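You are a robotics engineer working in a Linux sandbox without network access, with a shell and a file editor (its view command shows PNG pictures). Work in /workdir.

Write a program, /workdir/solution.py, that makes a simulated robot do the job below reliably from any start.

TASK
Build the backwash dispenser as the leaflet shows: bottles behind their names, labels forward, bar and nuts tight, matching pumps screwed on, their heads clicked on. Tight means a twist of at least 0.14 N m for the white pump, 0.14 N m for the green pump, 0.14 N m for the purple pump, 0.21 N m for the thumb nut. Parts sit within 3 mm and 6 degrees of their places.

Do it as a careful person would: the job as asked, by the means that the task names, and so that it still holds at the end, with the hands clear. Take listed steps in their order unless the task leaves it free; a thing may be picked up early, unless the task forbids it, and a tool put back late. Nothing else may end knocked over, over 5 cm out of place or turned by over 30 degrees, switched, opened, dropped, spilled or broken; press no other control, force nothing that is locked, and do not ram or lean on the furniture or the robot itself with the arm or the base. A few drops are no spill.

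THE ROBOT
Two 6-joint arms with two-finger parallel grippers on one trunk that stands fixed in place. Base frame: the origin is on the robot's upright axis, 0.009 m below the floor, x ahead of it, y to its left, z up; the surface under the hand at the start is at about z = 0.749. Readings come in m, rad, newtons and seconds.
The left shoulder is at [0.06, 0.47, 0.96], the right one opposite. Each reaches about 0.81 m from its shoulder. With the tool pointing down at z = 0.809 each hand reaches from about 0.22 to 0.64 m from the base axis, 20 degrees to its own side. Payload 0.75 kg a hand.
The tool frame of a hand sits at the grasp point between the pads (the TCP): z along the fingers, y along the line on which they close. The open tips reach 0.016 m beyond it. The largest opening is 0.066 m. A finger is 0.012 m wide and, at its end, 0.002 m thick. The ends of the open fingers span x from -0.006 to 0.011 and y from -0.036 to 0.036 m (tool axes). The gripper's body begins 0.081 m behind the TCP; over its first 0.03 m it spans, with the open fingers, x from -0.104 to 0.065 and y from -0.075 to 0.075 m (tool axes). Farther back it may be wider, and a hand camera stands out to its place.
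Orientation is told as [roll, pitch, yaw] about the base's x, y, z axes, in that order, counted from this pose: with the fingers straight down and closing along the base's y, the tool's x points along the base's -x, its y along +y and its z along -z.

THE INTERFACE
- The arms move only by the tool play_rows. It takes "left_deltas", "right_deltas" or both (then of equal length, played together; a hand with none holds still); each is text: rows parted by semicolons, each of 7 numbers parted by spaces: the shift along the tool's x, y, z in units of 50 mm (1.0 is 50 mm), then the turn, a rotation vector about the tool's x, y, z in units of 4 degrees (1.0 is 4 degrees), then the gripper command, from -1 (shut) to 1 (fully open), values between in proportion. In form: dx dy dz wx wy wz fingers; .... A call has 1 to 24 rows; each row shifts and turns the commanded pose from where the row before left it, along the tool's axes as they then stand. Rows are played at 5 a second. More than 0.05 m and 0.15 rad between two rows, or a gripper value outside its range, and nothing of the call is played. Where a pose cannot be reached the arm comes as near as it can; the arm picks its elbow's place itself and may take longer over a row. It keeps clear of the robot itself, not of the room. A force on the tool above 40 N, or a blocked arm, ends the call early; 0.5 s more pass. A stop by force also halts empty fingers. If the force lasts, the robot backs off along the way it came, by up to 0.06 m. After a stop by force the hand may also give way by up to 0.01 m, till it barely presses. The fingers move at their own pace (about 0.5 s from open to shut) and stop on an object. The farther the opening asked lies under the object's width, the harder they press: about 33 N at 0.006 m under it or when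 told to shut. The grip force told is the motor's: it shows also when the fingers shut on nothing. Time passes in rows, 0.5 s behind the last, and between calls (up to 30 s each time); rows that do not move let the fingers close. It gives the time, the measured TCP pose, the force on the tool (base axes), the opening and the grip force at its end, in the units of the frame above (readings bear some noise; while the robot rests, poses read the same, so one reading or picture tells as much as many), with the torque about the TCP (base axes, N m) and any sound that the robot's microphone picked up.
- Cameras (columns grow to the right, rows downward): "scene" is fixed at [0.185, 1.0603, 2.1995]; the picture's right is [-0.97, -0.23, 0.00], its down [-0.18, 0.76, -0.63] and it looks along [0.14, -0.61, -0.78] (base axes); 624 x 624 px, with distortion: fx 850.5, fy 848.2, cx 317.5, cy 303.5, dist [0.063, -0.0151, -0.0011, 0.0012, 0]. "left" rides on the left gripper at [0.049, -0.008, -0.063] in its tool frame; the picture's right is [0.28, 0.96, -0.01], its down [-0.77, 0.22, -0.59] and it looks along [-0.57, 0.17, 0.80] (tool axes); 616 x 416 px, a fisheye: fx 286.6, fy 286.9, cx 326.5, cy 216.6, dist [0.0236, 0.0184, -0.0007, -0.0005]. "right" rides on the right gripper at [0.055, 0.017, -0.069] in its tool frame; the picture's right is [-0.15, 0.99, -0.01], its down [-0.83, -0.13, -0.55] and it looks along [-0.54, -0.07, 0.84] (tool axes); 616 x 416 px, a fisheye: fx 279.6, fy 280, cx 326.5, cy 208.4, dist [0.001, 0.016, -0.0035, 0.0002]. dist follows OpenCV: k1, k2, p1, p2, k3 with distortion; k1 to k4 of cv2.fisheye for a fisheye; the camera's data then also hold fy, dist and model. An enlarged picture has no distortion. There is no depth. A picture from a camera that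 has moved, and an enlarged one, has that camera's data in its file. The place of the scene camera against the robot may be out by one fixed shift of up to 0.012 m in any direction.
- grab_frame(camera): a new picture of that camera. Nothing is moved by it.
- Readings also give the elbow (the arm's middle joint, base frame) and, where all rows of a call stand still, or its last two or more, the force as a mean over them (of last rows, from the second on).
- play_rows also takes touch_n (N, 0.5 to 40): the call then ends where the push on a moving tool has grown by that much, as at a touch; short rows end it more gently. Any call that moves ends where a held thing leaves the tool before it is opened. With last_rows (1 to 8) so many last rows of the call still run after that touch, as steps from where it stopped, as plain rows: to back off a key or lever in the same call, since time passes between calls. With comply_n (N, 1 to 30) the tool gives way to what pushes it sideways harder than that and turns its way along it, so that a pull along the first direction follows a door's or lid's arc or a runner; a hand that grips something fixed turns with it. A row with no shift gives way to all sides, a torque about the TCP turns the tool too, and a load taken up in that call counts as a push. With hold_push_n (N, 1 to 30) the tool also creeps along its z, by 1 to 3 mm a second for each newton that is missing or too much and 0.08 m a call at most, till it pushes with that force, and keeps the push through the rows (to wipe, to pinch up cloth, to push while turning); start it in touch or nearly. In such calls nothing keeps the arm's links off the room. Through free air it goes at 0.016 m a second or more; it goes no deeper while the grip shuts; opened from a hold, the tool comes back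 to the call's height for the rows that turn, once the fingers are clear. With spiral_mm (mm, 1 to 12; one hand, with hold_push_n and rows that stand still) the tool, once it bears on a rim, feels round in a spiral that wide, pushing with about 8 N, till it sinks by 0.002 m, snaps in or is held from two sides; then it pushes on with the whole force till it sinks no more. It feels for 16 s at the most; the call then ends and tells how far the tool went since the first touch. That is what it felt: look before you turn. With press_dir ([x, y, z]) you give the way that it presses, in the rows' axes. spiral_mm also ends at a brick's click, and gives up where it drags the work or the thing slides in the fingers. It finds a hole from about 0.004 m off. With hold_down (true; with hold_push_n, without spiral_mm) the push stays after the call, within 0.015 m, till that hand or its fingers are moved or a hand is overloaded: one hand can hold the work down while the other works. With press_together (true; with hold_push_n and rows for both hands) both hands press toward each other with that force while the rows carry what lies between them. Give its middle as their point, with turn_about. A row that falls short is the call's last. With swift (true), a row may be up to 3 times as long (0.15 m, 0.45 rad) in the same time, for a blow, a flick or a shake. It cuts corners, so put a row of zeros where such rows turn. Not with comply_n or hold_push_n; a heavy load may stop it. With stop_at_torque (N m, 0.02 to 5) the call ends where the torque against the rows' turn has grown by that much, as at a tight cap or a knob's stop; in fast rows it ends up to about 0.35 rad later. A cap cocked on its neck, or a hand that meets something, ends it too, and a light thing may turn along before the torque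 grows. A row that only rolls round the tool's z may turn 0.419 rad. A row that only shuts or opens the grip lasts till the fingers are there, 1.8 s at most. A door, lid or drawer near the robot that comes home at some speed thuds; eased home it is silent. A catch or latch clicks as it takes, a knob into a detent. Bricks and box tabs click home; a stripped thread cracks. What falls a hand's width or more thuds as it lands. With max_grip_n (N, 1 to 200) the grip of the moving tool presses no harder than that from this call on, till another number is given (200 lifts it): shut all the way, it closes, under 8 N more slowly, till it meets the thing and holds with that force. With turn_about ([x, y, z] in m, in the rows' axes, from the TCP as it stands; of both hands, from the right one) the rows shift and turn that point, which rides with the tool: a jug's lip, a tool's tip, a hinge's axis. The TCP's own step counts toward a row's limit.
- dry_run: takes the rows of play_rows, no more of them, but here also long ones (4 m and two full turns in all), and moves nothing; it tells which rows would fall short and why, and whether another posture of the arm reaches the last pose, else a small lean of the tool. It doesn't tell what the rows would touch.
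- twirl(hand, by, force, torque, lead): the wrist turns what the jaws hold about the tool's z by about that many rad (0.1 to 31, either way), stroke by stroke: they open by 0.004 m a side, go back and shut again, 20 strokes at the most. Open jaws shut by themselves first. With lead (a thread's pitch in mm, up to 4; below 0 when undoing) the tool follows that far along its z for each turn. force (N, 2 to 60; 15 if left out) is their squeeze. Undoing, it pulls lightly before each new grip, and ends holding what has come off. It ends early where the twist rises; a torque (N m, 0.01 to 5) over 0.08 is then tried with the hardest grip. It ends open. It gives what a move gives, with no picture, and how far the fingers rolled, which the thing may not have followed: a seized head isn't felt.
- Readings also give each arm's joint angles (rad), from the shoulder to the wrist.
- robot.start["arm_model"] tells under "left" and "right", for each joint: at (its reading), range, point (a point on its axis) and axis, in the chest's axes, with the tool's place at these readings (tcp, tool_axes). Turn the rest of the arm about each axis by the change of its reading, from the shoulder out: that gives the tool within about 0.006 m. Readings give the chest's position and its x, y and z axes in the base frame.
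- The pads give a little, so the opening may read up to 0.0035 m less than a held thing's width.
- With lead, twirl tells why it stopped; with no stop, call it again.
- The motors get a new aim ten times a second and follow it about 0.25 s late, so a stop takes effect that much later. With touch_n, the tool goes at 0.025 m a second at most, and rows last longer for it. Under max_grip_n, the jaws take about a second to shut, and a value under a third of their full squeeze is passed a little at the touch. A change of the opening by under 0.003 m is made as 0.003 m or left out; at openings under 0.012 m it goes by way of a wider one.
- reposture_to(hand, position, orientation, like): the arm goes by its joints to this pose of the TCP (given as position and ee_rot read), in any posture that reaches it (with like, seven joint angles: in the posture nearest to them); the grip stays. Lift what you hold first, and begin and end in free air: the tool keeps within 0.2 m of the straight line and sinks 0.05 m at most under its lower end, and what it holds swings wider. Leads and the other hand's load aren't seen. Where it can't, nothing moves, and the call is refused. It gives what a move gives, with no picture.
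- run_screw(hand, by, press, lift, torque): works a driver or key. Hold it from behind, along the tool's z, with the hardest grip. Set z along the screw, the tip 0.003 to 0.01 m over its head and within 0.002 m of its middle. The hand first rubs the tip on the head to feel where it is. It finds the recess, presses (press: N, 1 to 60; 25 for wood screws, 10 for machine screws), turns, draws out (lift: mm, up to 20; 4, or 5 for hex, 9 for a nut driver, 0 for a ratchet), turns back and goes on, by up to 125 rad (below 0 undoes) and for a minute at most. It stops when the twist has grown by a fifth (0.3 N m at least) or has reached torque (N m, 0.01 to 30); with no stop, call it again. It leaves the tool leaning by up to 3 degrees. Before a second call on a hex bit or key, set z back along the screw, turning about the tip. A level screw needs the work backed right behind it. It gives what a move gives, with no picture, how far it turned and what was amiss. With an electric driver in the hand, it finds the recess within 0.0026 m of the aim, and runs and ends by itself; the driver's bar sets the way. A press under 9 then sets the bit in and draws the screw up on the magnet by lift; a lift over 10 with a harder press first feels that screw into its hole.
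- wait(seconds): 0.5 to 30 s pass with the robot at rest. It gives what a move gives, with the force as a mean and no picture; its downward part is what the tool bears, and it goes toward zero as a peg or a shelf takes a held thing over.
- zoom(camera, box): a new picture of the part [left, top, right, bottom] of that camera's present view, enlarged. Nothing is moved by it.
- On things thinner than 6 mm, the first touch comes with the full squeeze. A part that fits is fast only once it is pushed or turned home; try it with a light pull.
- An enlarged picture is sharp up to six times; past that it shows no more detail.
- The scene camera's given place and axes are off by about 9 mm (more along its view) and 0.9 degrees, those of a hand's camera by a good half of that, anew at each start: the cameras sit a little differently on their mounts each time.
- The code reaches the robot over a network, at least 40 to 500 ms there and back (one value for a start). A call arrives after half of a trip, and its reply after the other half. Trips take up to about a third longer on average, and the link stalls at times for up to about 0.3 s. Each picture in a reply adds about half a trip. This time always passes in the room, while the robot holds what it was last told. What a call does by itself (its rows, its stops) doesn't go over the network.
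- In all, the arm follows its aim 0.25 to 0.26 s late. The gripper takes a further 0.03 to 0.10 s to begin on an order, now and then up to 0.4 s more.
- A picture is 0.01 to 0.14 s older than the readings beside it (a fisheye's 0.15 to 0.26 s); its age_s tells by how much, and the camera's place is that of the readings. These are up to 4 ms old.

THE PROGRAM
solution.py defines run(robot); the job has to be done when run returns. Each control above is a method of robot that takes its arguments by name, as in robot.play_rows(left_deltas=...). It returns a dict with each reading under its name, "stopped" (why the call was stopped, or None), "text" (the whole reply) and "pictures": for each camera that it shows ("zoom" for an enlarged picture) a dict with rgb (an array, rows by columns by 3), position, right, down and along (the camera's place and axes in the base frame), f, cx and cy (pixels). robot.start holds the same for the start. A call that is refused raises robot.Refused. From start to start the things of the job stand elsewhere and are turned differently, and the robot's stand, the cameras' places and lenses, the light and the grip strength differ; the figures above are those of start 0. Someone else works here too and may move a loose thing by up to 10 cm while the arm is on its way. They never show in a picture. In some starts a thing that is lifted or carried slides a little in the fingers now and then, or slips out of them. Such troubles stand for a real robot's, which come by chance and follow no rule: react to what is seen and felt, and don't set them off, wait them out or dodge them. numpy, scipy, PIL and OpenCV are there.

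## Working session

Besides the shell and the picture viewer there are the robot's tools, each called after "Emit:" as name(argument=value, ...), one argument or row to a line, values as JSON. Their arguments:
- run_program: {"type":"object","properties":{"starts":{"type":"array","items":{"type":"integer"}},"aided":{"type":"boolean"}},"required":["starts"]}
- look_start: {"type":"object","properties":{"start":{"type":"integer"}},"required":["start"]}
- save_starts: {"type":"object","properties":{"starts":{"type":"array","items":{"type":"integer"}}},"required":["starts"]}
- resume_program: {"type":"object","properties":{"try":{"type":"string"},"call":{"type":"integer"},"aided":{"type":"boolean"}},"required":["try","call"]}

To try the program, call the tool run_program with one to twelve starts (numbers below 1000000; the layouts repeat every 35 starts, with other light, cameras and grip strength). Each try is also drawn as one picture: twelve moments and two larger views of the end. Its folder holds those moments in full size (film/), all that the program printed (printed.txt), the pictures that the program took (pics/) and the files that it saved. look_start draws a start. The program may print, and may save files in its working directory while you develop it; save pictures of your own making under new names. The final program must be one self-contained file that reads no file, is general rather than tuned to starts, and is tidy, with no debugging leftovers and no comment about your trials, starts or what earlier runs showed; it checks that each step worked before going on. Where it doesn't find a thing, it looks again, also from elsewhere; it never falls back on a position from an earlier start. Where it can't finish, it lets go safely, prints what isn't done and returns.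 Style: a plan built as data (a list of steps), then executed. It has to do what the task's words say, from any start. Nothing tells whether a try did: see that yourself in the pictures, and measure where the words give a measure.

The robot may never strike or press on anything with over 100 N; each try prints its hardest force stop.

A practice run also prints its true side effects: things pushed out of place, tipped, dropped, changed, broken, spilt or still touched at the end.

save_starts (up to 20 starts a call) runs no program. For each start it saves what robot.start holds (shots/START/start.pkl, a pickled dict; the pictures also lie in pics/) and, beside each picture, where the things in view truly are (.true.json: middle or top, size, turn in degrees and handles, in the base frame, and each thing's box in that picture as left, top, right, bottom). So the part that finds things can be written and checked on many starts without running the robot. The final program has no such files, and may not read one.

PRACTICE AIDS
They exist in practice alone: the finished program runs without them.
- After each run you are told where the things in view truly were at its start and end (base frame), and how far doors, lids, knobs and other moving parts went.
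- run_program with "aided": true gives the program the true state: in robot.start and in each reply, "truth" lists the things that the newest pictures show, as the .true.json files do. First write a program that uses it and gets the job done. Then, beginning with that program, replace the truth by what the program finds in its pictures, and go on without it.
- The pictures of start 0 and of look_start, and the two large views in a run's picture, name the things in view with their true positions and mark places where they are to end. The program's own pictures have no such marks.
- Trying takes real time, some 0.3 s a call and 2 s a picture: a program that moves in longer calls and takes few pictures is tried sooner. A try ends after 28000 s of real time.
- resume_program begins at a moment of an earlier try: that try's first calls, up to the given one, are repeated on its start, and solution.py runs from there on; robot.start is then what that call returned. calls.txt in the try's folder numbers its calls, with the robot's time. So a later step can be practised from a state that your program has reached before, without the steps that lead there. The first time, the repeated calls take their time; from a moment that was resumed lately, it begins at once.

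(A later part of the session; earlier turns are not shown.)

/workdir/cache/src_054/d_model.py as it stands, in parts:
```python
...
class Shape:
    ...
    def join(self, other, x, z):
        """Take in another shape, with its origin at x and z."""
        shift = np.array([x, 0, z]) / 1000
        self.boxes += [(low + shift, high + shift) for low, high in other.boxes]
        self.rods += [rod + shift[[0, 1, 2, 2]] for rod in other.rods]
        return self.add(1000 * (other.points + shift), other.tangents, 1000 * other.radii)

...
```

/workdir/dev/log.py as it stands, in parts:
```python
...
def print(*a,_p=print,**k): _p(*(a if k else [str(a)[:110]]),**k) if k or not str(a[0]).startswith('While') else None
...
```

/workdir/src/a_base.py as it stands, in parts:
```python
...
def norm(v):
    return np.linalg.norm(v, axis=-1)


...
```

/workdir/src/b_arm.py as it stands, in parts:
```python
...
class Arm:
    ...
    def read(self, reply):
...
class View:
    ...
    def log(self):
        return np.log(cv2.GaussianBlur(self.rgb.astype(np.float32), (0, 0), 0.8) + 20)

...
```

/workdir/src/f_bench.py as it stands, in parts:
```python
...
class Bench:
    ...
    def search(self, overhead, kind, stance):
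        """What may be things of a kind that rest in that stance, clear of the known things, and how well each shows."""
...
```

```bash
cd /workdir && sed -n 1,215p src/g_plan.py
```

```text
# ---------------------------------------------------------------- choosing grips, places and ways

# In millimetres: height of the pads' middle on the thing, how far the tips reach past it, width of the thing there,
# opening to come with. In radians: greatest lean of the tool, direction of the fingers' flat side on the thing and
# how far that may be off.
Grip = namedtuple("Grip", "height depth width opening lean facing sector")
GRIPS = {
    "bottle": Grip(108, 8, 22.3, 46, 0.7, 0, np.pi),
    "bar": Grip(3.5, 6.5, 41.2, 60, 0.6, 0, 0.01),
    "nut": Grip(8.5, 5.5, 25.2, 40, 0.8, 0, np.pi),
    "pump": Grip(9.5, 7, 30.3, 44, 1.1, 0, np.pi),
    "head": Grip(15, 9, 22.5, 40, 0.7, np.pi / 2, 0.7),
}
FALLEN_GRIPS = {
    "bottle": GRIPS["bottle"]._replace(height=58, depth=10, width=49.6, opening=72),
    "nut": GRIPS["nut"]._replace(depth=4),
    "pump": GRIPS["pump"],
    "head": GRIPS["head"]._replace(height=2.5, depth=3.5, width=19.5, opening=36),
}
# Millimetres over its seat at which a thing is clear of everything, meets its host, has surely gone in,
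# and comes to rest without screwing or pressing.
Descent = namedtuple("Descent", "clear mouth caught loose")
DESCENTS = {
    "bottle": Descent(130, 20, 10, 0),
    "bar": Descent(52, 27, 7, 0),
    "nut": Descent(42, 12, 9.8, 6.5),
    "pump": Descent(108, 13, 10.8, 7.5),
    "head": Descent(38, 9, 7.8, 5),
}
YAWS, LEANS = np.arange(48) * np.pi / 24, np.arange(12) / 10
ATTITUDES = np.array([[tool_pose([0, 0, 0], yaw, lean) for yaw in YAWS] for lean in LEANS])
# The bar is taken between the ends of its rest, or beyond them.
BAR_ATTITUDES = np.array([[tool_pose(along * heading(yaw), yaw, lean) for yaw in YAWS]
                          for along in (0, -0.07, 0.07) for lean in LEANS[:7]])
TURNED = (np.arange(len(YAWS))[:, None] + np.arange(len(YAWS))) % len(YAWS)
PAD, TIP = 0.003, 0.016  # the middle of the finger tips, along the tool's x and z
HOVER, SWEEP = 0.03, 0.08
Leg = namedtuple("Leg", "arm grip goal cost")  # grip: the tool's pose in the thing's frame
NO_LEG = Leg(None, None, None, np.inf)


def hand_balls(opening):
    """Balls that wrap the hand: middles in the tool's frame, and radii."""
    balls = [(3 + x * (6 + 23 * back), side * (500 * opening + 2 + y * 22 * back), 16 - 66 * back, 1 + 6 * back)
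             for back in (0, 0.15, 0.35, 0.65, 1) for x, y in ((-1, 0.3), (0, 1), (1, 0.3)) for side in (-1, 1)]
    balls += [(x, y, -85, 20) for x in (-12, 12) for y in range(-60, 61, 30)]
    balls += [(55, y, -77, 17) for y in (-10, 10)] + [(x, 0, -117, 34) for x in (-95, -50, 25)]
    balls += [(0, 0, z, 48) for z in (-125, -165, -205)]
    return np.array(balls) / 1000


def clearance(poses, balls, things, table):
    """The least room between the balls, carried to each of the poses, and the things or the table."""
    middles = carried(poses, balls[:, :3])
    distances = middles[..., 2] - table
    for thing in things:
        distances = np.minimum(distances, thing.distance(middles))
    return np.min(distances - balls[:, 3], -1)


def grip_for(thing):
    return (FALLEN_GRIPS if thing.has_fallen else GRIPS)[thing.kind]


def opening_for(thing):
    return min(grip_for(thing).opening * thing.size / 1000, FULL_OPENING)


def grips_on(thing, attitudes=ATTITUDES):
    """The tool's pose in the thing's frame, for each attitude."""
    grip, attitudes = grip_for(thing), BAR_ATTITUDES if thing.kind == "bar" else attitudes
    return frame([0, 0, grip.height * thing.size / 1000]) @ attitudes @ frame([-PAD, 0, grip.depth / 1000 - TIP])


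def tool_costs(rig, thing, tools, rise, obstacles=None, extra=0.0):
    """For each arm, how ill each tool pose serves to take or put the thing. Without obstacles, only reach counts."""
    raised = frame(UP * rise) @ tools
    costs = np.array([0.7 * arm.strain(tools) + 0.3 * arm.strain(raised) for arm in rig.arms])
    lean = angle_between(tools[..., :3, 2], -UP)
    costs += np.where(lean < LEANS[-1] + 0.03, lean ** 2, np.inf) + 20 * tools[..., 2, 1] ** 2 + extra
    usable = np.isfinite(costs).any(0)
    if obstacles is not None:
        way = np.array([frame(UP * height) for height in (0.005, min(rise, HOVER))])[:, None] @ tools[usable]
        balls = hand_balls(opening_for(thing))
        table = rig.bench.height + np.where(balls[:, 2] > -0.02, -0.008, 0.005)  # only the finger tips may graze it
        room = clearance(way, balls, obstacles, table).min(0)
        costs[:, usable] += np.where(room > 0, 4 * np.maximum(1 - room / 0.008, 0) ** 2, np.inf)
        for tried in rig.tried:  # where the same grip comes up again, it didn't work
            costs += 1.5 * np.exp(-np.sum(((tools - tried) * [2, 2, 2, 40]) ** 2, (-1, -2)))
    return costs


def grip_costs(rig, thing, pose, rise, obstacles=None):
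    """How ill each grip (arm, lean, yaw) suits the thing when it stands at pose."""
    grip, grips = GRIPS[thing.kind], grips_on(thing)
    off, lean = np.abs(wrap(YAWS - grip.facing, np.pi)) / grip.sector, angle_between(grips[..., :3, 2], -UP)
    extra = np.where((off <= 1) & (lean < grip.lean + 0.01), 0.2 * off ** 2 * (grip.sector < 1), np.inf)
    if thing.kind == "bar":
        extra += (grips[..., 0, 3] / 0.04) ** 2 + 2 * np.maximum(lean - 0.3, 0)
    return tool_costs(rig, thing, pose @ grips, rise, obstacles, extra)


def cheapest_legs(first, second):
    """For each turn of the thing on its way, the least cost of one grip that serves both ends."""
    return (first[:, :, None] + second[:, :, TURNED]).min((0, 1, 3))


def best_leg(rig, thing, first, second, goal, turn):
    costs = first + second[:, :, TURNED[turn]]
    hand, lean, yaw = np.unravel_index(costs.argmin(), costs.shape)
    return Leg(rig.arms[hand], grips_on(thing)[lean, yaw], goal @ frame(axes=rot_z(YAWS[turn])), costs.min())


def alike_turns(thing):
    """The turns with which the thing sits equally well in its seat."""
    return np.arange(0, len(YAWS), {"nut": 1, "pump": 1, "bar": len(YAWS) // 2}.get(thing.kind, len(YAWS)))


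def descent_of(thing):
    return Descent(*np.array(DESCENTS[thing.kind]) * thing.size / 1000)


def seat_rise(thing):
    return descent_of(thing).clear


def lift_of(thing):
    """How far the thing has to rise straight up from where it is."""
    if thing.is_over_seat:
        return max(seat_rise(thing) - gap(thing.seat, thing.pose)[2], HOVER)
    return 0.1 * thing.size if thing.kind == "pump" and not thing.has_fallen else HOVER


def pick_costs(rig, thing):
    return grip_costs(rig, thing, thing.pose, lift_of(thing), rig.bench.but(thing))


def direct_leg(rig, thing, seat):
    """The best single grip that takes the thing from where it is to its seat."""
    first = pick_costs(rig, thing)
    last = tool_costs(rig, thing, seat @ grips_on(thing), seat_rise(thing), rig.bench.but(thing))
    turns = alike_turns(thing)
    return best_leg(rig, thing, first, last, seat, turns[cheapest_legs(first, last)[turns].argmin()])


class Floor:
    """A map of the table whose cells tell, bit by bit, which things are near. The last bit is the table's edge."""

    CELL = 0.004
    CORNER = np.array([0.0, -0.8])

    def __init__(self, bench, margins, edge_margin):
        places = self.CORNER + self.CELL * np.stack(np.indices((240, 400)), -1)
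        self.bits = ((bench.in_from_edge(places) < edge_margin) | (places[..., 0] < 0.22)) << len(margins)
        for bit, (thing, margin) in enumerate(margins.items()):
            for height in (0.005, 0.016):
                self.bits |= (thing.distance(np.insert(places, 2, bench.height + height, -1)) < margin) << bit

    def under(self, points):
        """The bits that any point in each set of points has."""
        cells = np.clip((points[..., :2] - self.CORNER) / self.CELL + 0.5, 0, np.array(self.bits.shape) - 1).astype(int)
        return np.bitwise_or.reduce(self.bits[cells[..., 0], cells[..., 1]], -1)


def footprint(thing):
    """Points some 2 cm apart that cover the thing as seen from above, in its own frame."""
    points = thing.shape.edges(10 * UP) * [thing.size, thing.size, 0]
    points = points[np.argsort(-norm(points))]
    return points[np.unique(np.round(points / 0.022), axis=0, return_index=True)[1]]


def staging_leg(rig, thing, seat, keep_clear=()):
    """The best way to a free place on the table from which one grip takes the thing to its seat."""
    bench = rig.bench
    others = bench.but(thing)
    small = thing.kind in ("nut", "head")
    tall = ("base", "bottle", "stand", "leaflet")
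    margins = {other: 0.06 if small and other.kind in tall else 0.025 for other in others}
    margins.update({ghost: 0.03 for ghost in keep_clear})
    margins.update({ghost: 0.07 for ghost in keep_clear[-1:] if small})
    floor = Floor(bench, margins, 0.015)
    first, last = pick_costs(rig, thing), grip_costs(rig, thing, seat, seat_rise(thing), None if keep_clear else others)
    last = last[:, :, TURNED[alike_turns(thing)]].min(2)
    outlines = np.array([footprint(thing) @ rot_z(yaw).T for yaw in YAWS])

    def rated(place, obstacles=None):
        free = floor.under(place + outlines) == 0
        if not free.any():
            return np.inf, None
        middle = tool_costs(rig, thing, frame(place) @ grips_on(thing), HOVER, obstacles)
        costs = np.where(free, cheapest_legs(first, middle) + np.minimum(cheapest_legs(last, middle), 20), np.inf)
        way = norm(place - thing.place) + norm(place - seat[:3, 3])
        return costs.min() + way, best_leg(rig, thing, first, middle, frame(place), costs.argmin())

    places = sorted(bench.places(0.025), key=lambda place: rated(place)[0])
    for first_place in range(0, 60, 6):
        options = [rated(place, others) for place in places[first_place:first_place + 6]]
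        cost, leg = min(options, key=lambda option: option[0])
        if np.isfinite(cost):
            return leg._replace(cost=cost)
    return NO_LEG


def roomy_places(rig, thing):
    """Places on the table that are far from all else, and handy for the arm that is nearest to the thing."""
    bench = rig.bench
    places = bench.places(0.04)
    room = np.min([bench.in_from_edge(places)] + [other.distance(places + UP * 0.01) for other in bench.but(thing)], 0)
    stretch = np.maximum(rig.nearest_arm(thing.place).distance(places) - 0.5, 0)
    return places[np.argsort(0.5 * stretch + 0.05 * norm(places - thing.place) - room)[:9]]


def tipping_legs(rig, thing, turn, tilts):
```

```bash
cd /workdir && N=75 W=250 ./lg 054 120 500 800 | grep -v 'fit#.*\(nut\|pump\|head\)'
```

```text
505 front purple bottle 1.00
505 STEP 7 lay the locking bar on cpu66
505 pick bar left lean 0.1 cost 3.1 r 0.36->0.59 to [380.8 -28.9 845.2] y-80.7 t0.0
512 fit#50 bar 0.84 [-0.4 0.1 -0.2 0. 0. 1.2] [419.7 415.4 748.4] y73.9 t0.0 T[419 417 753] y-106 t0
524 lower m12.0 0.7/21.3 0.7/17.4 1.2/14.8 0.5/13.6 1.0/12.5 0.4/11.2 1.8/10.4 1.0/9.2 0.7/7.1 1.1/3.0 0.7/0.7 1.5/0.2 F [4.1 -1.3 2.3]
525 grasp w43.5 g33 [402.1 350.4 761.7] T[420 417 753] y-106 t0
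528 fit#51 bar 0.88 [-0.2 0.8 0.4 2.5 -6.1 7.] [420.1 415.3 779.4] y74.3 t0.4 T[420 416 784] y-106 t0
530 fit#52 base 0.59 [-0.1 0.4 -0. 0. 0. -3.3] [380.8 -28.6 737.8] y-80.9 t0.0 T[380 -27 802] y-81 t0
531 fit#53 bar 0.88 [0.2 0.2 -0.4 1.1 0.8 0.2] [441.1 94.7 914.2] y-80.6 t0.9 T[440 96 919] y99 t1
538 fit#54 base 0.56 [0. 0.1 0.1 0. 0. -0.7] [380.8 -28.4 738.] y-80.9 t0.0 T[380 -27 802] y-81 t0
538 fit#55 base 0.51 [-1. -0.2 0. 0. 0. 0.3] [379.7 -28.6 738.] y-80.9 t0.0 T[380 -27 802] y-81 t0
539 fit#56 bar 0.89 [-0. -0.1 -0.1 1. 0. 0.2] [382.5 -28.8 902.5] y-80.6 t0.1 T[382 -27 908] y99 t1
544 lower m0.0 1.3/9.8 0.2/7.2 0.3/4.5 0.9/1.5 0.3/-0.2 F [-9.2 10.9 -2.9]
545 yawfix -7.5
564 lower m29.2 1.1/33.6 1.6/32.6 1.2/32.3 0.9/30.7 0.9/29.9 1.1/29.9 0.9/30.0 0.7/30.8 1.1/30.6 0.4/29.3 0.4/28.2 0.9/27.4 0.8/26.4 0.4/25.4 0.2/22.4 0.5/19.5 0.1/17.9 0.4/17.3 0.1/14.6 0.4/14.5 F [4.5 -4.3 15.6]
565 !! the left tool went since the first touch: [-0.0017, 0.0007, 0.0001]
566 !! the left tool went since the first touch: [-0.0015, -0.0027, -0.0045]
567 !! the left tool went since the first touch: [-0.0038, 0.0003, -0.0006]
569 MOVED white shampoo bottle [-6. 0. 1.] yaw 0.0 tilt 4 since 539
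569 MOVED green conditioner bottle [-8. 0. 3.] yaw 0.0 tilt 8 since 539
569 fit#57 base 0.00 NO [0. 0. 0. 0. 0. 0.] [379.7 -28.6 738.] y-80.9 t0.0 T[379 -27 802] y-81 t1
570 fit#58 bar 0.81 ALT7(0.78) [2.6 1.1 6.3 -78.4 -6.4 39.1] [363.3 -29.5 867.8] y-86.5 t4.9 T[363 -28 873] y93 t6
577 lower m0.0 12.2/4.6 4.9/3.1 1.6/3.1 0.7/2.4 0.6/1.1 0.5/1.1 0.4/0.3 F [3.3 -5.2 1.9]
578 yawfix -32.8
592 lower m29.2 2.1/34.3 0.8/31.5 0.7/30.7 0.7/30.6 0.5/30.2 0.8/30.1 0.9/29.9 0.7/29.7 0.1/29.0 0.1/28.9 0.3/27.5 0.1/25.0 0.3/23.3 0.3/20.4 0.3/20.6 F [6.4 -7.6 14.1]
593 !! the left tool went since the first touch: [0.0, -0.002, -0.0121] | stopped in row 4 (left hand): it sank and bears again, or is held from two sides
595 !! the left tool went since the first touch: [-0.0044, 0.001, 0.0001]
596 !! the left tool went since the first touch: [0.0006, -0.0021, -0.0054] | stopped in row 4 (left hand): it sank and bears again, or is held from two sides
601 fit#59 base 0.37 NO [-1.7 -0.6 0.5 0. 0. -0.1] [378. -29.1 738.5] y-80.9 t0.0 T[380 -27 802] y-81 t0
602 fit#60 bar 0.72 [-2.4 -1.1 1.6 -23.6 -0.3 -38.7] [373.7 -33.5 851.5] y-83.8 t2.6 T[373 -29 858] y96 t13
602 seated bar False [-6.1 -4.9 6.1 -41.7 -19.7 -50.1]
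602 EXC Setback the bar doesn't sit right
611 fit#61 base 0.39 NO [0.7 0.6 -0.7 0. 0. 1.9] [380.4 -28. 737.3] y-80.8 t0.0 T[380 -27 802] y-81 t0
612 fit#62 bar 0.79 [0.1 0.2 -0.4 3.5 -6.4 1.6] [373.6 -29.2 853.8] y-84.0 t4.4 T[373 -29 858] y96 t13
612 seated bar False [-6.2 -0.6 8.4 -50.9 -56.6 -53.4]
612 STEP 7 lay the locking bar on cpu70
612 pick bar right lean 0.2 cost 0.4 r 0.54->0.55 to [379.7 -28.6 845.4] y-80.9 t0.0
616 fit#63 bar 0.68 [0.7 -0.3 -1.7 -0. 0. 3.4] [374.2 -29.5 852.1] y-83.8 t4.4 T[373 -29 858] y96 t13
628 lower m12.0 1.1/21.1 0.6/17.7 0.7/15.7 1.1/13.9 1.2/11.8 0.4/10.7 0.4/10.7 0.4/9.6 0.8/7.9 0.9/4.6 1.3/2.3 0.6/-1.6 F [-8.3 -9.4 0.]
629 grasp w43.2 g33 [374.1 -28.3 864.] T[374 -28 858] y97 t13
632 MOVED purple toner bottle [5. 1. -2.] yaw 0.0 tilt 0 since 616
632 fit#64 bar 0.43 ALT9(0.21) NO [2.2 -0.2 -0.6 -186.5 -23.6 -20.6] [376. -28. 900.9] y-84.9 t14.2 T[375 -29 908] y96 t20
632 fit#65 bar 0.70 ALT9(0.40) [2.4 -0.6 1.5 -193.1 -163. 9.5] [376.2 -28.4 903.] y-84.4 t18.5 T[375 -29 908] y96 t20
634 fit#66 base 0.63 [2. -0.6 0.3 0. 0. 4.] [381.8 -29.1 738.3] y-80.7 t0.0 T[380 -27 802] y-81 t0
635 fit#67 bar 0.78 [-1.1 0.9 0.2 14.8 -4.6 0.4] [466.1 -93.3 920.] y-81.2 t1.2 T[465 -93 925] y99 t3
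641 fit#68 base 0.67 [-0.1 -0.1 0.1 0. 0. 1.6] [381.7 -29.2 738.3] y-80.6 t0.0 T[380 -27 802] y-81 t0
641 fit#69 base 0.00 NO [0. 0. 0. 0. 0. 0.] [381.7 -29.2 738.3] y-80.6 t0.0 T[380 -27 802] y-81 t0
642 fit#70 bar 0.81 [-0.1 0.1 -0.1 1.2 -7. 0.8] [382.6 -28.1 902.8] y-80.8 t0.8 T[382 -28 908] y99 t2
648 lower m0.0 0.9/13.1 0.7/8.0 0.5/6.6 0.7/3.5 0.4/1.3 0.4/0.2 F [2.8 2.1 1.6]
649 yawfix 5.1
664 lower m29.2 0.2/34.5 0.7/31.9 1.0/32.5 0.7/32.5 0.3/32.3 0.9/31.2 0.9/31.0 0.8/30.7 0.8/30.7 0.6/28.7 0.1/27.5 0.8/27.3 1.0/26.3 0.9/25.7 0.5/25.3 0.7/25.0 F [7.1 6.3 11.3]
666 fit#71 base 0.00 NO [0. 0. 0. 0. 0. 0.] [381.7 -29.2 738.3] y-80.6 t0.0 T[380 -27 802] y-81 t0
667 fit#72 bar 0.83 ALT5(0.40) [-0.3 0.7 0.1 198.6 28.3 -21.6] [381.7 -30.5 891.1] y-81.5 t11.7 T[381 -31 896] y98 t11
673 lower m0.0 0.2/15.1 0.4/10.0 0.5/7.0 0.3/2.7 0.6/0.8 1.0/-0.6 F [-9.6 -9.2 -2.2]
674 yawfix 4.8
687 lower m29.2 1.4/32.6 0.9/32.7 0.7/32.1 1.4/31.0 0.5/31.9 0.8/32.0 0.6/31.7 0.6/31.7 1.2/28.9 0.8/28.8 0.6/27.5 0.7/27.5 0.7/27.0 1.1/26.5 F [7.7 5.9 10.6]
688 !! the right tool went since the first touch: [0.0018, -0.0003, -0.0013]
689 !! the right tool went since the first touch: [-0.0011, -0.0008, -0.0007]
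690 !! the right tool went since the first touch: [0.0036, 0.0013, 0.0003]
692 fit#73 base 0.00 NO [0. 0. 0. 0. 0. 0.] [381.7 -29.2 738.3] y-80.6 t0.0 T[380 -27 802] y-81 t0
693 fit#74 bar 0.79 ALT5(0.44) [-0. -0.2 0.8 222.2 18.4 14.1] [386.7 -29.6 881.2] y-83.5 t13.0 T[386 -30 886] y97 t13
699 lower m0.0 4.7/8.4 2.3/6.0 0.6/6.0 0.7/2.6 1.6/1.7 0.8/-0.7 F [-11.6 -14.1 -2.3]
700 yawfix -28.5
714 lower m29.2 1.5/33.9 0.7/31.2 0.4/31.2 0.1/31.1 0.4/29.6 0.8/26.0 0.6/23.1 0.6/22.2 0.6/20.3 0.3/15.8 0.7/15.0 0.7/9.7 0.5/9.5 0.4/9.1 0.5/9.0 F [-0.1 -0.7 9.8]
715 !! the right tool went since the first touch: [-0.0014, -0.0008, -0.0003]
716 !! the right tool went since the first touch: [-0.0002, 0.0012, -0.0003]
717 !! the right tool went since the first touch: [0.0002, 0.0003, 0.0004]
719 fit#75 base 0.00 NO [0. 0. 0. 0. 0. 0.] [381.7 -29.2 738.3] y-80.6 t0.0 T[380 -27 802] y-81 t0
720 fit#76 bar 0.81 [-0. 1.3 0.3 -26.5 -2.9 -36.6] [377.5 -24.1 870.2] y-82.5 t2.5 T[377 -23 876] y98 t3
725 lower m0.0 5.9/1.8 1.8/4.4 0.7/3.4 0.6/1.5 0.5/0.2 F [9.1 9.3 1.]
726 yawfix -0.3
739 lower m29.2 0.5/34.2 0.5/33.8 0.9/33.1 1.1/30.1 0.1/31.2 1.1/31.1 0.7/30.7 0.4/29.4 0.7/28.0 0.3/27.8 0.5/27.7 0.4/27.7 0.6/27.6 0.5/27.6 F [9.5 12.1 8.7]
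740 !! the right tool went since the first touch: [0.0014, 0.005, -0.0167]
741 !! the right tool went since the first touch: [0.0022, 0.001, -0.0024]
745 fit#77 base 0.46 [-0. 1.7 0.1 0. 0. 7.9] [381.7 -27.5 738.4] y-80.1 t0.0 T[380 -27 802] y-81 t0
```

```bash
cd /workdir; N=60 W=170 ./lg 054 120 745 1900 'MOVED|EXC|STEP|seated bar|home|heard|look_for|found'
```

```text
746 seated bar False [-0.4 5.8 1. 48.2 -42.3 -22.5]
746 EXC Setback the bar doesn't sit right
751 seated bar False [-4.8 2.9 -2.9 108.9 30.1 37.1]
751 STEP 7 lay the locking bar on cpu74
770 EXC Setback the fingers missed the bar
775 seated bar False [-8. 0.6 7.7 13.7 63.3 8.6]
775 STEP 7 lay the locking bar on cpu76
798 MOVED green conditioner bottle [-3. -1. 52.] yaw 2.0 tilt 2 since 782
800 MOVED green conditioner bottle [35. -4. 2.] yaw 2.0 tilt 13 since 798
800 EXC Setback the base is not where it was
805 MOVED white shampoo bottle [-6. 4. 5.] yaw 0.0 tilt 9 since 800
805 MOVED green conditioner bottle [28. 503. -84.] yaw 234.0 tilt 86 since 800
810 MOVED green conditioner bottle [7. 27. -17.] yaw -286.0 tilt 90 since 805
810 EXC in recover Setback the bar didn't stay where it was put
810 look_for
845 found bar [443.3 407.4 749.4] y-155.3 t5.0 s1.043
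845 STEP 7 lay the locking bar on cpu95
904 MOVED white shampoo bottle [7. -5. -5.] yaw 0.0 tilt 0 since 876
905 seated bar True [0.8 -0.5 -2. -2.8 14.8 2.3]
905 STEP 8 screw thumb nut 1 tight cpu98
1029 home nut True [-0.4 0.1 -1.3 -25.4 -0.6 -0.1]
1029 STEP 9 screw thumb nut 2 tight cpu101
1150 home nut True [0.5 -1. 2.4 3.1 -17.8 0.1]
1150 STEP 10 screw the white pump tight cpu104
1261 home white pump True [-1.5 0.3 0.8 -0.1 8.9 0.]
1261 STEP 11 screw the green pump tight cpu106
1293 EXC Setback the green bottle is not where it was
1313 look_for
1345 STEP 11 screw the green pump tight cpu109
1375 EXC Setback the green bottle is not where it was
1397 look_for
1428 STEP 11 screw the green pump tight cpu111
1456 EXC Setback the green bottle is not where it was
1475 look_for
1506 STEP 11 screw the green pump tight cpu114
1533 EXC Setback the green bottle is not where it was
1554 look_for
1583 STEP 11 screw the green pump tight cpu116
1613 EXC Setback the green bottle is not where it was
1632 look_for
1663 STEP 11 screw the green pump tight cpu119
1689 EXC Setback the green bottle is not where it was
1709 look_for
1740 STEP 11 screw the green pump tight cpu122
1768 EXC Setback the green bottle is not where it was
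1789 look_for
1820 STEP 11 screw the green pump tight cpu124
1847 EXC Setback the green bottle is not where it was
```

```bash
cd /workdir && grep -n "def lower" -B2 -A62 src/b_arm.py; grep -n "def bar_shape\|def base_shape\|def bottle_shape" -A14 src/d_model.py | head -70
```

```text
201-        return self.slide(asked)
202-
203:    def lower(self, key, target, mouth, play, line=UP):
204-        """Bring the key point down on target, and give the height above it at which it arrives or is held up.
205-
206-        From the height mouth down, the way is narrow: there the key point has to be within play of the line.
207-        """
208-        unmet, waits, slant = 0.0, 0, line[:2] / line[2]
209-        off = target - apply(self.pose, key)
210-        for _ in range(70):
211-            over = -off[2] - mouth
212-            if off[2] > -0.0005 or self.force[2] > 10 or unmet > (0.012 if over > 0.005 else 0.006):
213-                break
214-            drop = np.clip(0.35 * over, 0.0015, 0.008) if over > -0.003 else min(0.003, 0.0005 - off[2])
215-            aside = off[:2] - slant * off[2]
216-            if 0 < over < 0.004 and norm(aside) > play and waits < 6:
217-                drop, waits = 0.0002, waits + 1
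218-            self.nudge(key, np.append(0.8 * aside - slant * drop, -drop))
219-            before, off = off, target - apply(self.pose, key)
220-            sunk = off[2] - before[2]
221-            unmet = max(unmet + drop - 2 * max(sunk, 0.0), 0.0)
222-        return -off[2]
223-
224-    def feel_down(self, key):
225-        """Press down lightly and feel round for a hole. Gives how far the key point sinks."""
226-        before = apply(self.pose, key)
227-        self.play([np.eye(4)] * 4, hold_push_n=8, spiral_mm=4, press_dir=(-self.pose[2, :3]).tolist())
228-        self.lead = np.zeros(6)
229-        return (before - apply(self.pose, key))[2]
230-
231-    def slide(self, shift, pace=0.003, **options):
232-        """Shift the command without turning it."""
233-        before = self.q
234-        tool, jacobian = self.chain.jacobian(self.q + self.lead)
235-        count = int(norm(shift) / pace) + 1
236-        done = self.play([frame(shift @ tool[:3, :3] / count)] * count, **options)
237-        self.lead = done * self.lead_after(np.linalg.inv(jacobian)[:, :3] @ shift, self.q - before)
238-        return done
239-
240-    def set_opening(self, width):
241-        self.fingers = float(np.clip(2 * width / FULL_OPENING - 1, -1, 1))
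242-        self.last_opening = width or self.last_opening
243-        self.play([np.eye(4)] * 3)
244-        return self.width
245-
246-
247-def way_out(tool):
248-    """The steepest way up that doesn't move the fingers toward what is between them."""
249-    return unit(UP - tool[:3, 1] * tool[2, 1])
250-
251-
252-def backed_off(tool, distance):
253-    return shifted(tool, distance * way_out(tool))
254-
255-
256-def tool_pose(position, yaw, lean=0.0):
257-    """Fingers down at position, the camera facing along yaw, the fingers leaning that way by lean."""
258-    return frame(position, rot_z(yaw) @ rot([0, -lean, 0]) @ DOWN)
259-
260-
261-# ---------------------------------------------------------------- the cameras
262-
263-# the corners of one finger in the tool's frame, y counted from its pad
264-FINGER = np.array([[-3, 0, 16.5], [9, 0, 16.5], [-3, 3, 16.5], [9, 3, 16.5], [-3, 0, 4], [9, 0, 4],
265-                   [-31, 6, -62], [31, 6, -50], [-31, 27, -80], [31, 24, -50], [-31, 8, -80]]) / 1000
103:def base_shape():
104-    shape = Shape().rectangle(0, 111.6, 35.9, 31.9, 7).box([-111.6, -35.9, 0], [111.6, 35.9, 31.9])
105-    shape.rectangle(0, 154.5, 41.8, 11.4, 14).box([-155, -42, 0], [155, 42, 11.4])
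106-    for slot in (-1, 0, 1):
107-        shape.rectangle(slot * PITCH, 26.9, 26.9, 31.9, 7)
108-    for x in (-POST, POST):
109-        shape.rod(x, 7, 11.4, BAR_SEAT, 10).circle(x, 7, BAR_SEAT, 10)
110-        shape.rod(x, 2.95, BAR_SEAT, STUD_TOP - 1.6, 5).circle(x, 2, STUD_TOP, 8)
111-    return shape
112-
113-
114:def bottle_shape():
115-    shape = Shape().box([-26.2, -21.8, 4], [26.2, 21.8, 85]).box([-21.8, -26.2, 4], [21.8, 26.2, 85])
116-    shape.box([-21.8, -21.8, 0], [21.8, 21.8, 89.4]).rod(0, 11.85, 90, 116.5, 8).rod(0, 10.7, 116, 117.9)
117-    for x, y, radius in itertools.product((-21.8, 21.8), (-21.8, 21.8), (-4, 4)):
118-        shape.line([x, y, 4], [x, y, 85], 10, radius)
119-        shape.line([x, y, 4], [-y, x, 4], 10, radius).line([x, y, 85], [-y, x, 85], 10, radius)
120-    shape.circle(0, 11.95, 90.3, 16).circle(0, 12, 106, 24)
121-    return shape.circle(0, 9.35, 117.9, 28).circle(0, 10.7, 117.9, 20)
122-
123-
124-def loaded_base_shape():
125-    shape = base_shape()
126-    for slot in (-1, 0, 1):
127-        shape.join(bottle_shape(), slot * PITCH, KINDS["bottle"].sits_at)
128-    return shape
--
131:def bar_shape():
132-    shape = Shape().rectangle(0, 152, 21, 6, 8).box([-152, -21, 0], [152, 21, 6])
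133-    for slot in (-1, 0, 1):
134-        shape.circle(slot * PITCH, 13.5, 6, 24)
135-    return shape.circle(-POST, 3.5, 6, 8).circle(POST, 3.5, 6, 8)
136-
137-
138-def nut_shape():
139-    shape = Shape().rod(0, 7, 0, 3.8).rod(0, 13.5, 3.8, 12.9, 3).circle(0, 13.4, 3.8, 24).circle(0, 13.4, 12.9, 24)
140-    return shape.circle(0, 12.96, 13.7, 32).circle(0, 3.3, 13.7, 20).circle(0, 7, 0, 24).circle(0, 3.3, 0, 16)
141-
142-
143-def pump_shape():
144-    shape = Shape().rod(0, 2, -85, -20, 8).rod(0, 5, -20, 0)
145-    shape.rod(0, 16.2, 0, 16, 5).circle(0, 16, 0.2, 24).circle(0, 15.7, 17.2, 30)
```

```bash
cd /workdir && cat > exp/bar.py <<'E'
import re,glob,sys,numpy as np
def nums(s): return [float(x) for x in re.findall(r'-?\d+\.?\d*',s)]
for r in sys.argv[1:]:
  for f in sorted(glob.glob('runs/%s_start*/log.txt'%r)):
    L=open(f).read().split('\n'); on=False; out=[]; pos=None
    for l in L:
        if 'STEP 7' in l: on=True
        if 'STEP 8' in l: break
        if not on: continue
        if re.search(r'fit#\d+ bar',l):
            m=re.findall(r'\[([^\]]*)\]',l); pos=np.array(nums(m[1]))
        if 'pick bar' in l: out.append('|'+l.split('pick bar ')[1][0]+' '+re.search(r'lean (\S+)',l).group(1)+' '+re.search(r'r (\S+) to',l).group(1)); first=True
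        if 'grasp' in l and pos is not None:
            p=np.array(nums(re.findall(r'\[([^\]]*)\]',l)[0])); out.append('off%d'%np.linalg.norm((p-pos)[:2]))
        m=re.search(r'lower m(2\d|3\d)\.\d (.*) F',l)
        if m: out.append('h'+m.group(2).split()[-1].split('/')[1])
        if 'first touch' in l: out.append('f%d'%round(-1e3*nums(l.split('touch:')[1])[2]))
        if 'seated bar' in l: out.append('OK' if 'True' in l else 'NO')
        if 'EXC' in l: out.append('EXC')
    if out: print(f.split('/')[1].replace('start',''),' '.join(out)[:150])
E
python3 exp/bar.py 04[3-9] 05[0234]
```

```text
044_60 |l 0.2 0.49->0.55 off1 |l 0.5 0.55->0.69 off54 h0.3 OK
045_68 |l 0.0 0.42->0.56 off2 h4.9 OK
045_69 |l 0.2 0.49->0.57 off2 h11.1 h20.1 h21.6 h1.7 OK
045_70 |l 0.5 0.42->0.57 off54 h25.6 h14.0 EXC |l 0.1 0.42->0.57 off2 h4.5 OK
045_71 |l 0.2 0.51->0.58 off4 h0.5 OK
045_73 |l 0.3 0.51->0.57 off0 h-0.1 OK
045_75 |l 0.2 0.40->0.59 off1 h3.9 OK
045_77 EXC
045_79 |l 0.1 0.39->0.57 off3 h4.8 OK
046_69 |l 0.2 0.49->0.57 off26 EXC |l 0.2 0.49->0.57 off26 h27.3 f17 h10.0 f12 h-2.4 EXC |l 0.2 0.49->0.57 off25 h27.2 f17 h10.1 f12 h-3.3 EXC |l 0.2 0.49->0
047_72 |l 0.2 0.49->0.55 off2 h1.2 OK
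047_74 |l 0.0 0.28->0.56 off28 h5.9 OK
047_76 |l 0.2 0.28->0.60 off49 EXC |l 0.1 0.28->0.60 off72 h4.1 OK
047_77 |l 0.0 0.23->0.56 off54 EXC EXC |l 0.1 0.23->0.56 off73 h5.3 OK
047_78 |r 0.4 0.70->0.42 off76 h5.3 OK
047_80 |l 0.1 0.40->0.59 off31 EXC |l 0.2 0.40->0.59 off75 EXC |l 0.2 0.40->0.59 off77 EXC |l 0.2 0.40->0.59 off75 EXC |l 0.3 0.40->0.59 off75 EXC |l 0.3 0.4
047_81 |l 0.0 0.38->0.56 off21 h1.6 OK
047_82 |l 0.2 0.38->0.58 off49 h6.1 OK
047_83 |l 0.1 0.50->0.58 EXC |l 0.1 0.50->0.58 EXC |l 0.1 0.50->0.58 EXC |l 0.1 0.50->0.58 off29 h1.0 OK
047_84 |l 0.0 0.26->0.52 off3 h4.5 OK
047_85 |l 0.0 0.36->0.57 off22 h5.0 OK
047_86 |l 0.2 0.34->0.61 off75 EXC |l 0.2 0.35->0.61 EXC |l 0.2 0.35->0.61 off76 EXC |l 0.2 0.35->0.61 off74 EXC |l 0.2 0.35->0.61 off75 EXC |l 0.2 0.35->0.6
048_77 |l 0.0 0.23->0.45 off74 |l 0.2 0.45->0.56 off2 h0.2 OK
048_87 |l 0.3 0.44->0.58 off0 EXC |l 0.3 0.44->0.58 off3 h-0.0 OK
048_88 |l 0.0 0.34->0.56 off2 h5.0 OK
048_89 |l 0.0 0.34->0.55 off3 h0.4 OK
048_90 |l 0.1 0.41->0.57 off2 h6.7 OK
048_91 |l 0.1 0.38->0.57 off2 h27.0 h28.3 h28.2 h27.1 h29.1 h26.8 h27.8 h28.4 EXC |l 0.1 0.38->0.57 off2 h5.6 OK
048_92 |l 0.4 0.35->0.63 off0 h1.6 OK
048_93 |l 0.1 0.35->0.57 off2 h26.1 h17.9 f8 f1 f1 h25.3 h27.5 h26.9 h26.5 h8.9 f0 f0 f0 h26.7 EXC |l 0.1 0.35->0.57 off2 h17.1 f12 OK
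048_94 |l 0.2 0.30->0.58 off0 h27.7 h29.2 h15.8 f4 f6 OK
048_95 |l 0.5 0.43->0.65 off2 h-0.2 OK
048_96 |l 0.1 0.36->0.57 off3 h5.4 OK
049_10 |l 0.2 0.46->0.56 off3 h0.3 OK
049_21 |l 0.2 0.38->0.57 off3 h3.9 OK
049_23 |l 0.1 0.35->0.56 off2 EXC |l 0.2 0.40->0.56 off3 h22.9 h22.4 f20 OK
049_27 |l 0.2 0.48->0.59 off0 EXC EXC
049_28 |l 0.2 0.46->0.57 off3 h1.3 OK
049_29 EXC
049_30 |l 0.2 0.36->0.55 EXC |l 0.2 0.35->0.55 off1 h28.8 h29.1 f0 f1 f1 h28.7 f4 f2 f14 h14.9 f0 f0 f-1 h28.8 f8 f3 f0 h38.7 h38.0 h37.6 EXC |l 0.1 0.36->0.
049_32 |l 0.3 0.34->0.57 off0 h-0.3 OK
049_33 |l 0.1 0.42->0.56 off2 h30.9 EXC OK
049_34 |l 0.1 0.35->0.57 off4 h-0.1 OK
049_5 |l 0.2 0.40->0.58 off1 EXC |l 0.2 0.40->0.59 off1 h4.5 OK
050_11 |l 0.1 0.38->0.57 off2 h4.3 OK
050_14 |l 0.1 0.26->0.56 off2 EXC |l 0.2 0.39->0.56 off3 h-0.0 OK
050_16 |l 0.3 0.34->0.61 off0 EXC |l 0.0 0.34->0.50 off2 |l 0.3 0.50->0.61 off1 h11.0 f10 OK
050_2 |l 0.3 0.46->0.60 off2 h0.3 OK
050_31 |l 0.0 0.38->0.54 off2 EXC |l 0.0 0.39->0.54 off2 h3.0 OK
050_4 |l 0.0 0.28->0.54 off3 EXC |l 0.5 0.45->0.52 off69 EXC |l 0.3 0.52->0.54 off0 h4.9 OK
050_6 |l 0.3 0.28->0.60 off2 EXC |l 0.4 0.58->0.55 off70 |l 0.3 0.55->0.60 off1 h25.7 h27.8 f0 f8 f3 h0.8 OK
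050_8 |l 0.0 0.40->0.50 off3 |l 0.0 0.50->0.50 off4 |l 0.0 0.50->0.50 off3 |l 0.3 0.50->0.56 off1 EXC
050_9 |l 0.1 0.39->0.56 off2 EXC |l 0.1 0.39->0.57 off3 h3.2 OK
052_100 |l 0.3 0.34->0.58 off1 h29.6 h25.0 f15 f9 OK
052_101 |l 0.0 0.38->0.53 off2 h3.5 OK
052_102 |l 0.4 0.34->0.61 off2 h-0.1 OK
052_103 |l 0.0 0.42->0.57 off67 h3.8 OK
052_104 |l 0.3 0.37->0.57 off2 h0.2 OK
052_105 |l 0.0 0.42->0.56 off3 h4.6 OK
052_106 |l 0.2 0.48->0.58 off2 h0.2 OK
052_107 |l 0.3 0.46->0.60 off1 h0.2 OK
052_108 |l 0.3 0.49->0.57 off0 h0.5 OK
052_97 |l 0.2 0.48->0.59 off0 h5.3 OK
052_98 |l 0.0 0.47->0.57 off66 h3.3 OK
052_99 |l 0.3 0.34->0.60 off0 h-0.4 OK
053_104 |l 0.3 0.37->0.57 off4 h0.5 OK
053_109 |l 0.1 0.28->0.58 off68 h3.5 OK
053_110 |l 0.1 0.40->0.58 off67 h1.8 OK
053_111 |l 0.1 0.28->0.60 off67 h6.1 OK
053_112 |l 0.0 0.23->0.45 off73 |l 0.2 0.45->0.55 off4 h0.0 OK
053_113 |l 0.6 0.40->0.66 off5 h-0.2 OK
053_114 |l 0.1 0.39->0.58 off2 h4.6 OK
053_115 |l 0.0 0.40->0.59 off65 h4.4 OK
053_116 |l 0.2 0.38->0.61 off69 h5.3 OK
053_117 |l 0.0 0.38->0.55 off3 EXC |l 0.0 0.38->0.55 off2 h5.2 OK
053_97 |l 0.2 0.48->0.58 off2 h7.4 OK
053_99 |l 0.2 0.36->0.55 off1 h0.0 OK
054_118 |l 0.1 0.50->0.57 off68 h8.6 f0 f0 f0 h15.2 f6 f0 f-1 h27.8 f6 f13 f-1 h25.3 f2 f1 f15 NO EXC EXC
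054_119 |l 0.0 0.26->0.52 off3 h3.3 OK
054_120 |l 0.1 0.36->0.59 off67 h14.5 f0 f4 f1 h20.6 f12 f0 f5 NO EXC NO |r 0.2 0.54->0.55 off1 h25.0 h26.5 f1 f1 f0 h9.0 f0 f0 f0 h27.6 f17 f2 NO EXC NO |r 0
054_121 |l 0.0 0.34->0.61 off67 h29.3 h3.3 OK
054_122 |l 0.3 0.44->0.59 off3 h8.2 NO EXC NO |r 0.4 0.55->0.54 off0 h4.0 OK
054_124 |l 0.1 0.34->0.56 off3 h3.9 OK
054_125 |l 0.0 0.41->0.57 off66 h5.4 OK
054_126 |l 0.1 0.38->0.58 off67 h4.1 OK
054_127 |l 0.4 0.35->0.63 EXC |l 0.4 0.40->0.63 off1 h0.4 OK
054_128 |l 0.1 0.35->0.56 off2 h6.5 OK
054_129 |l 0.2 0.29->0.58 off1 h3.7 OK
```

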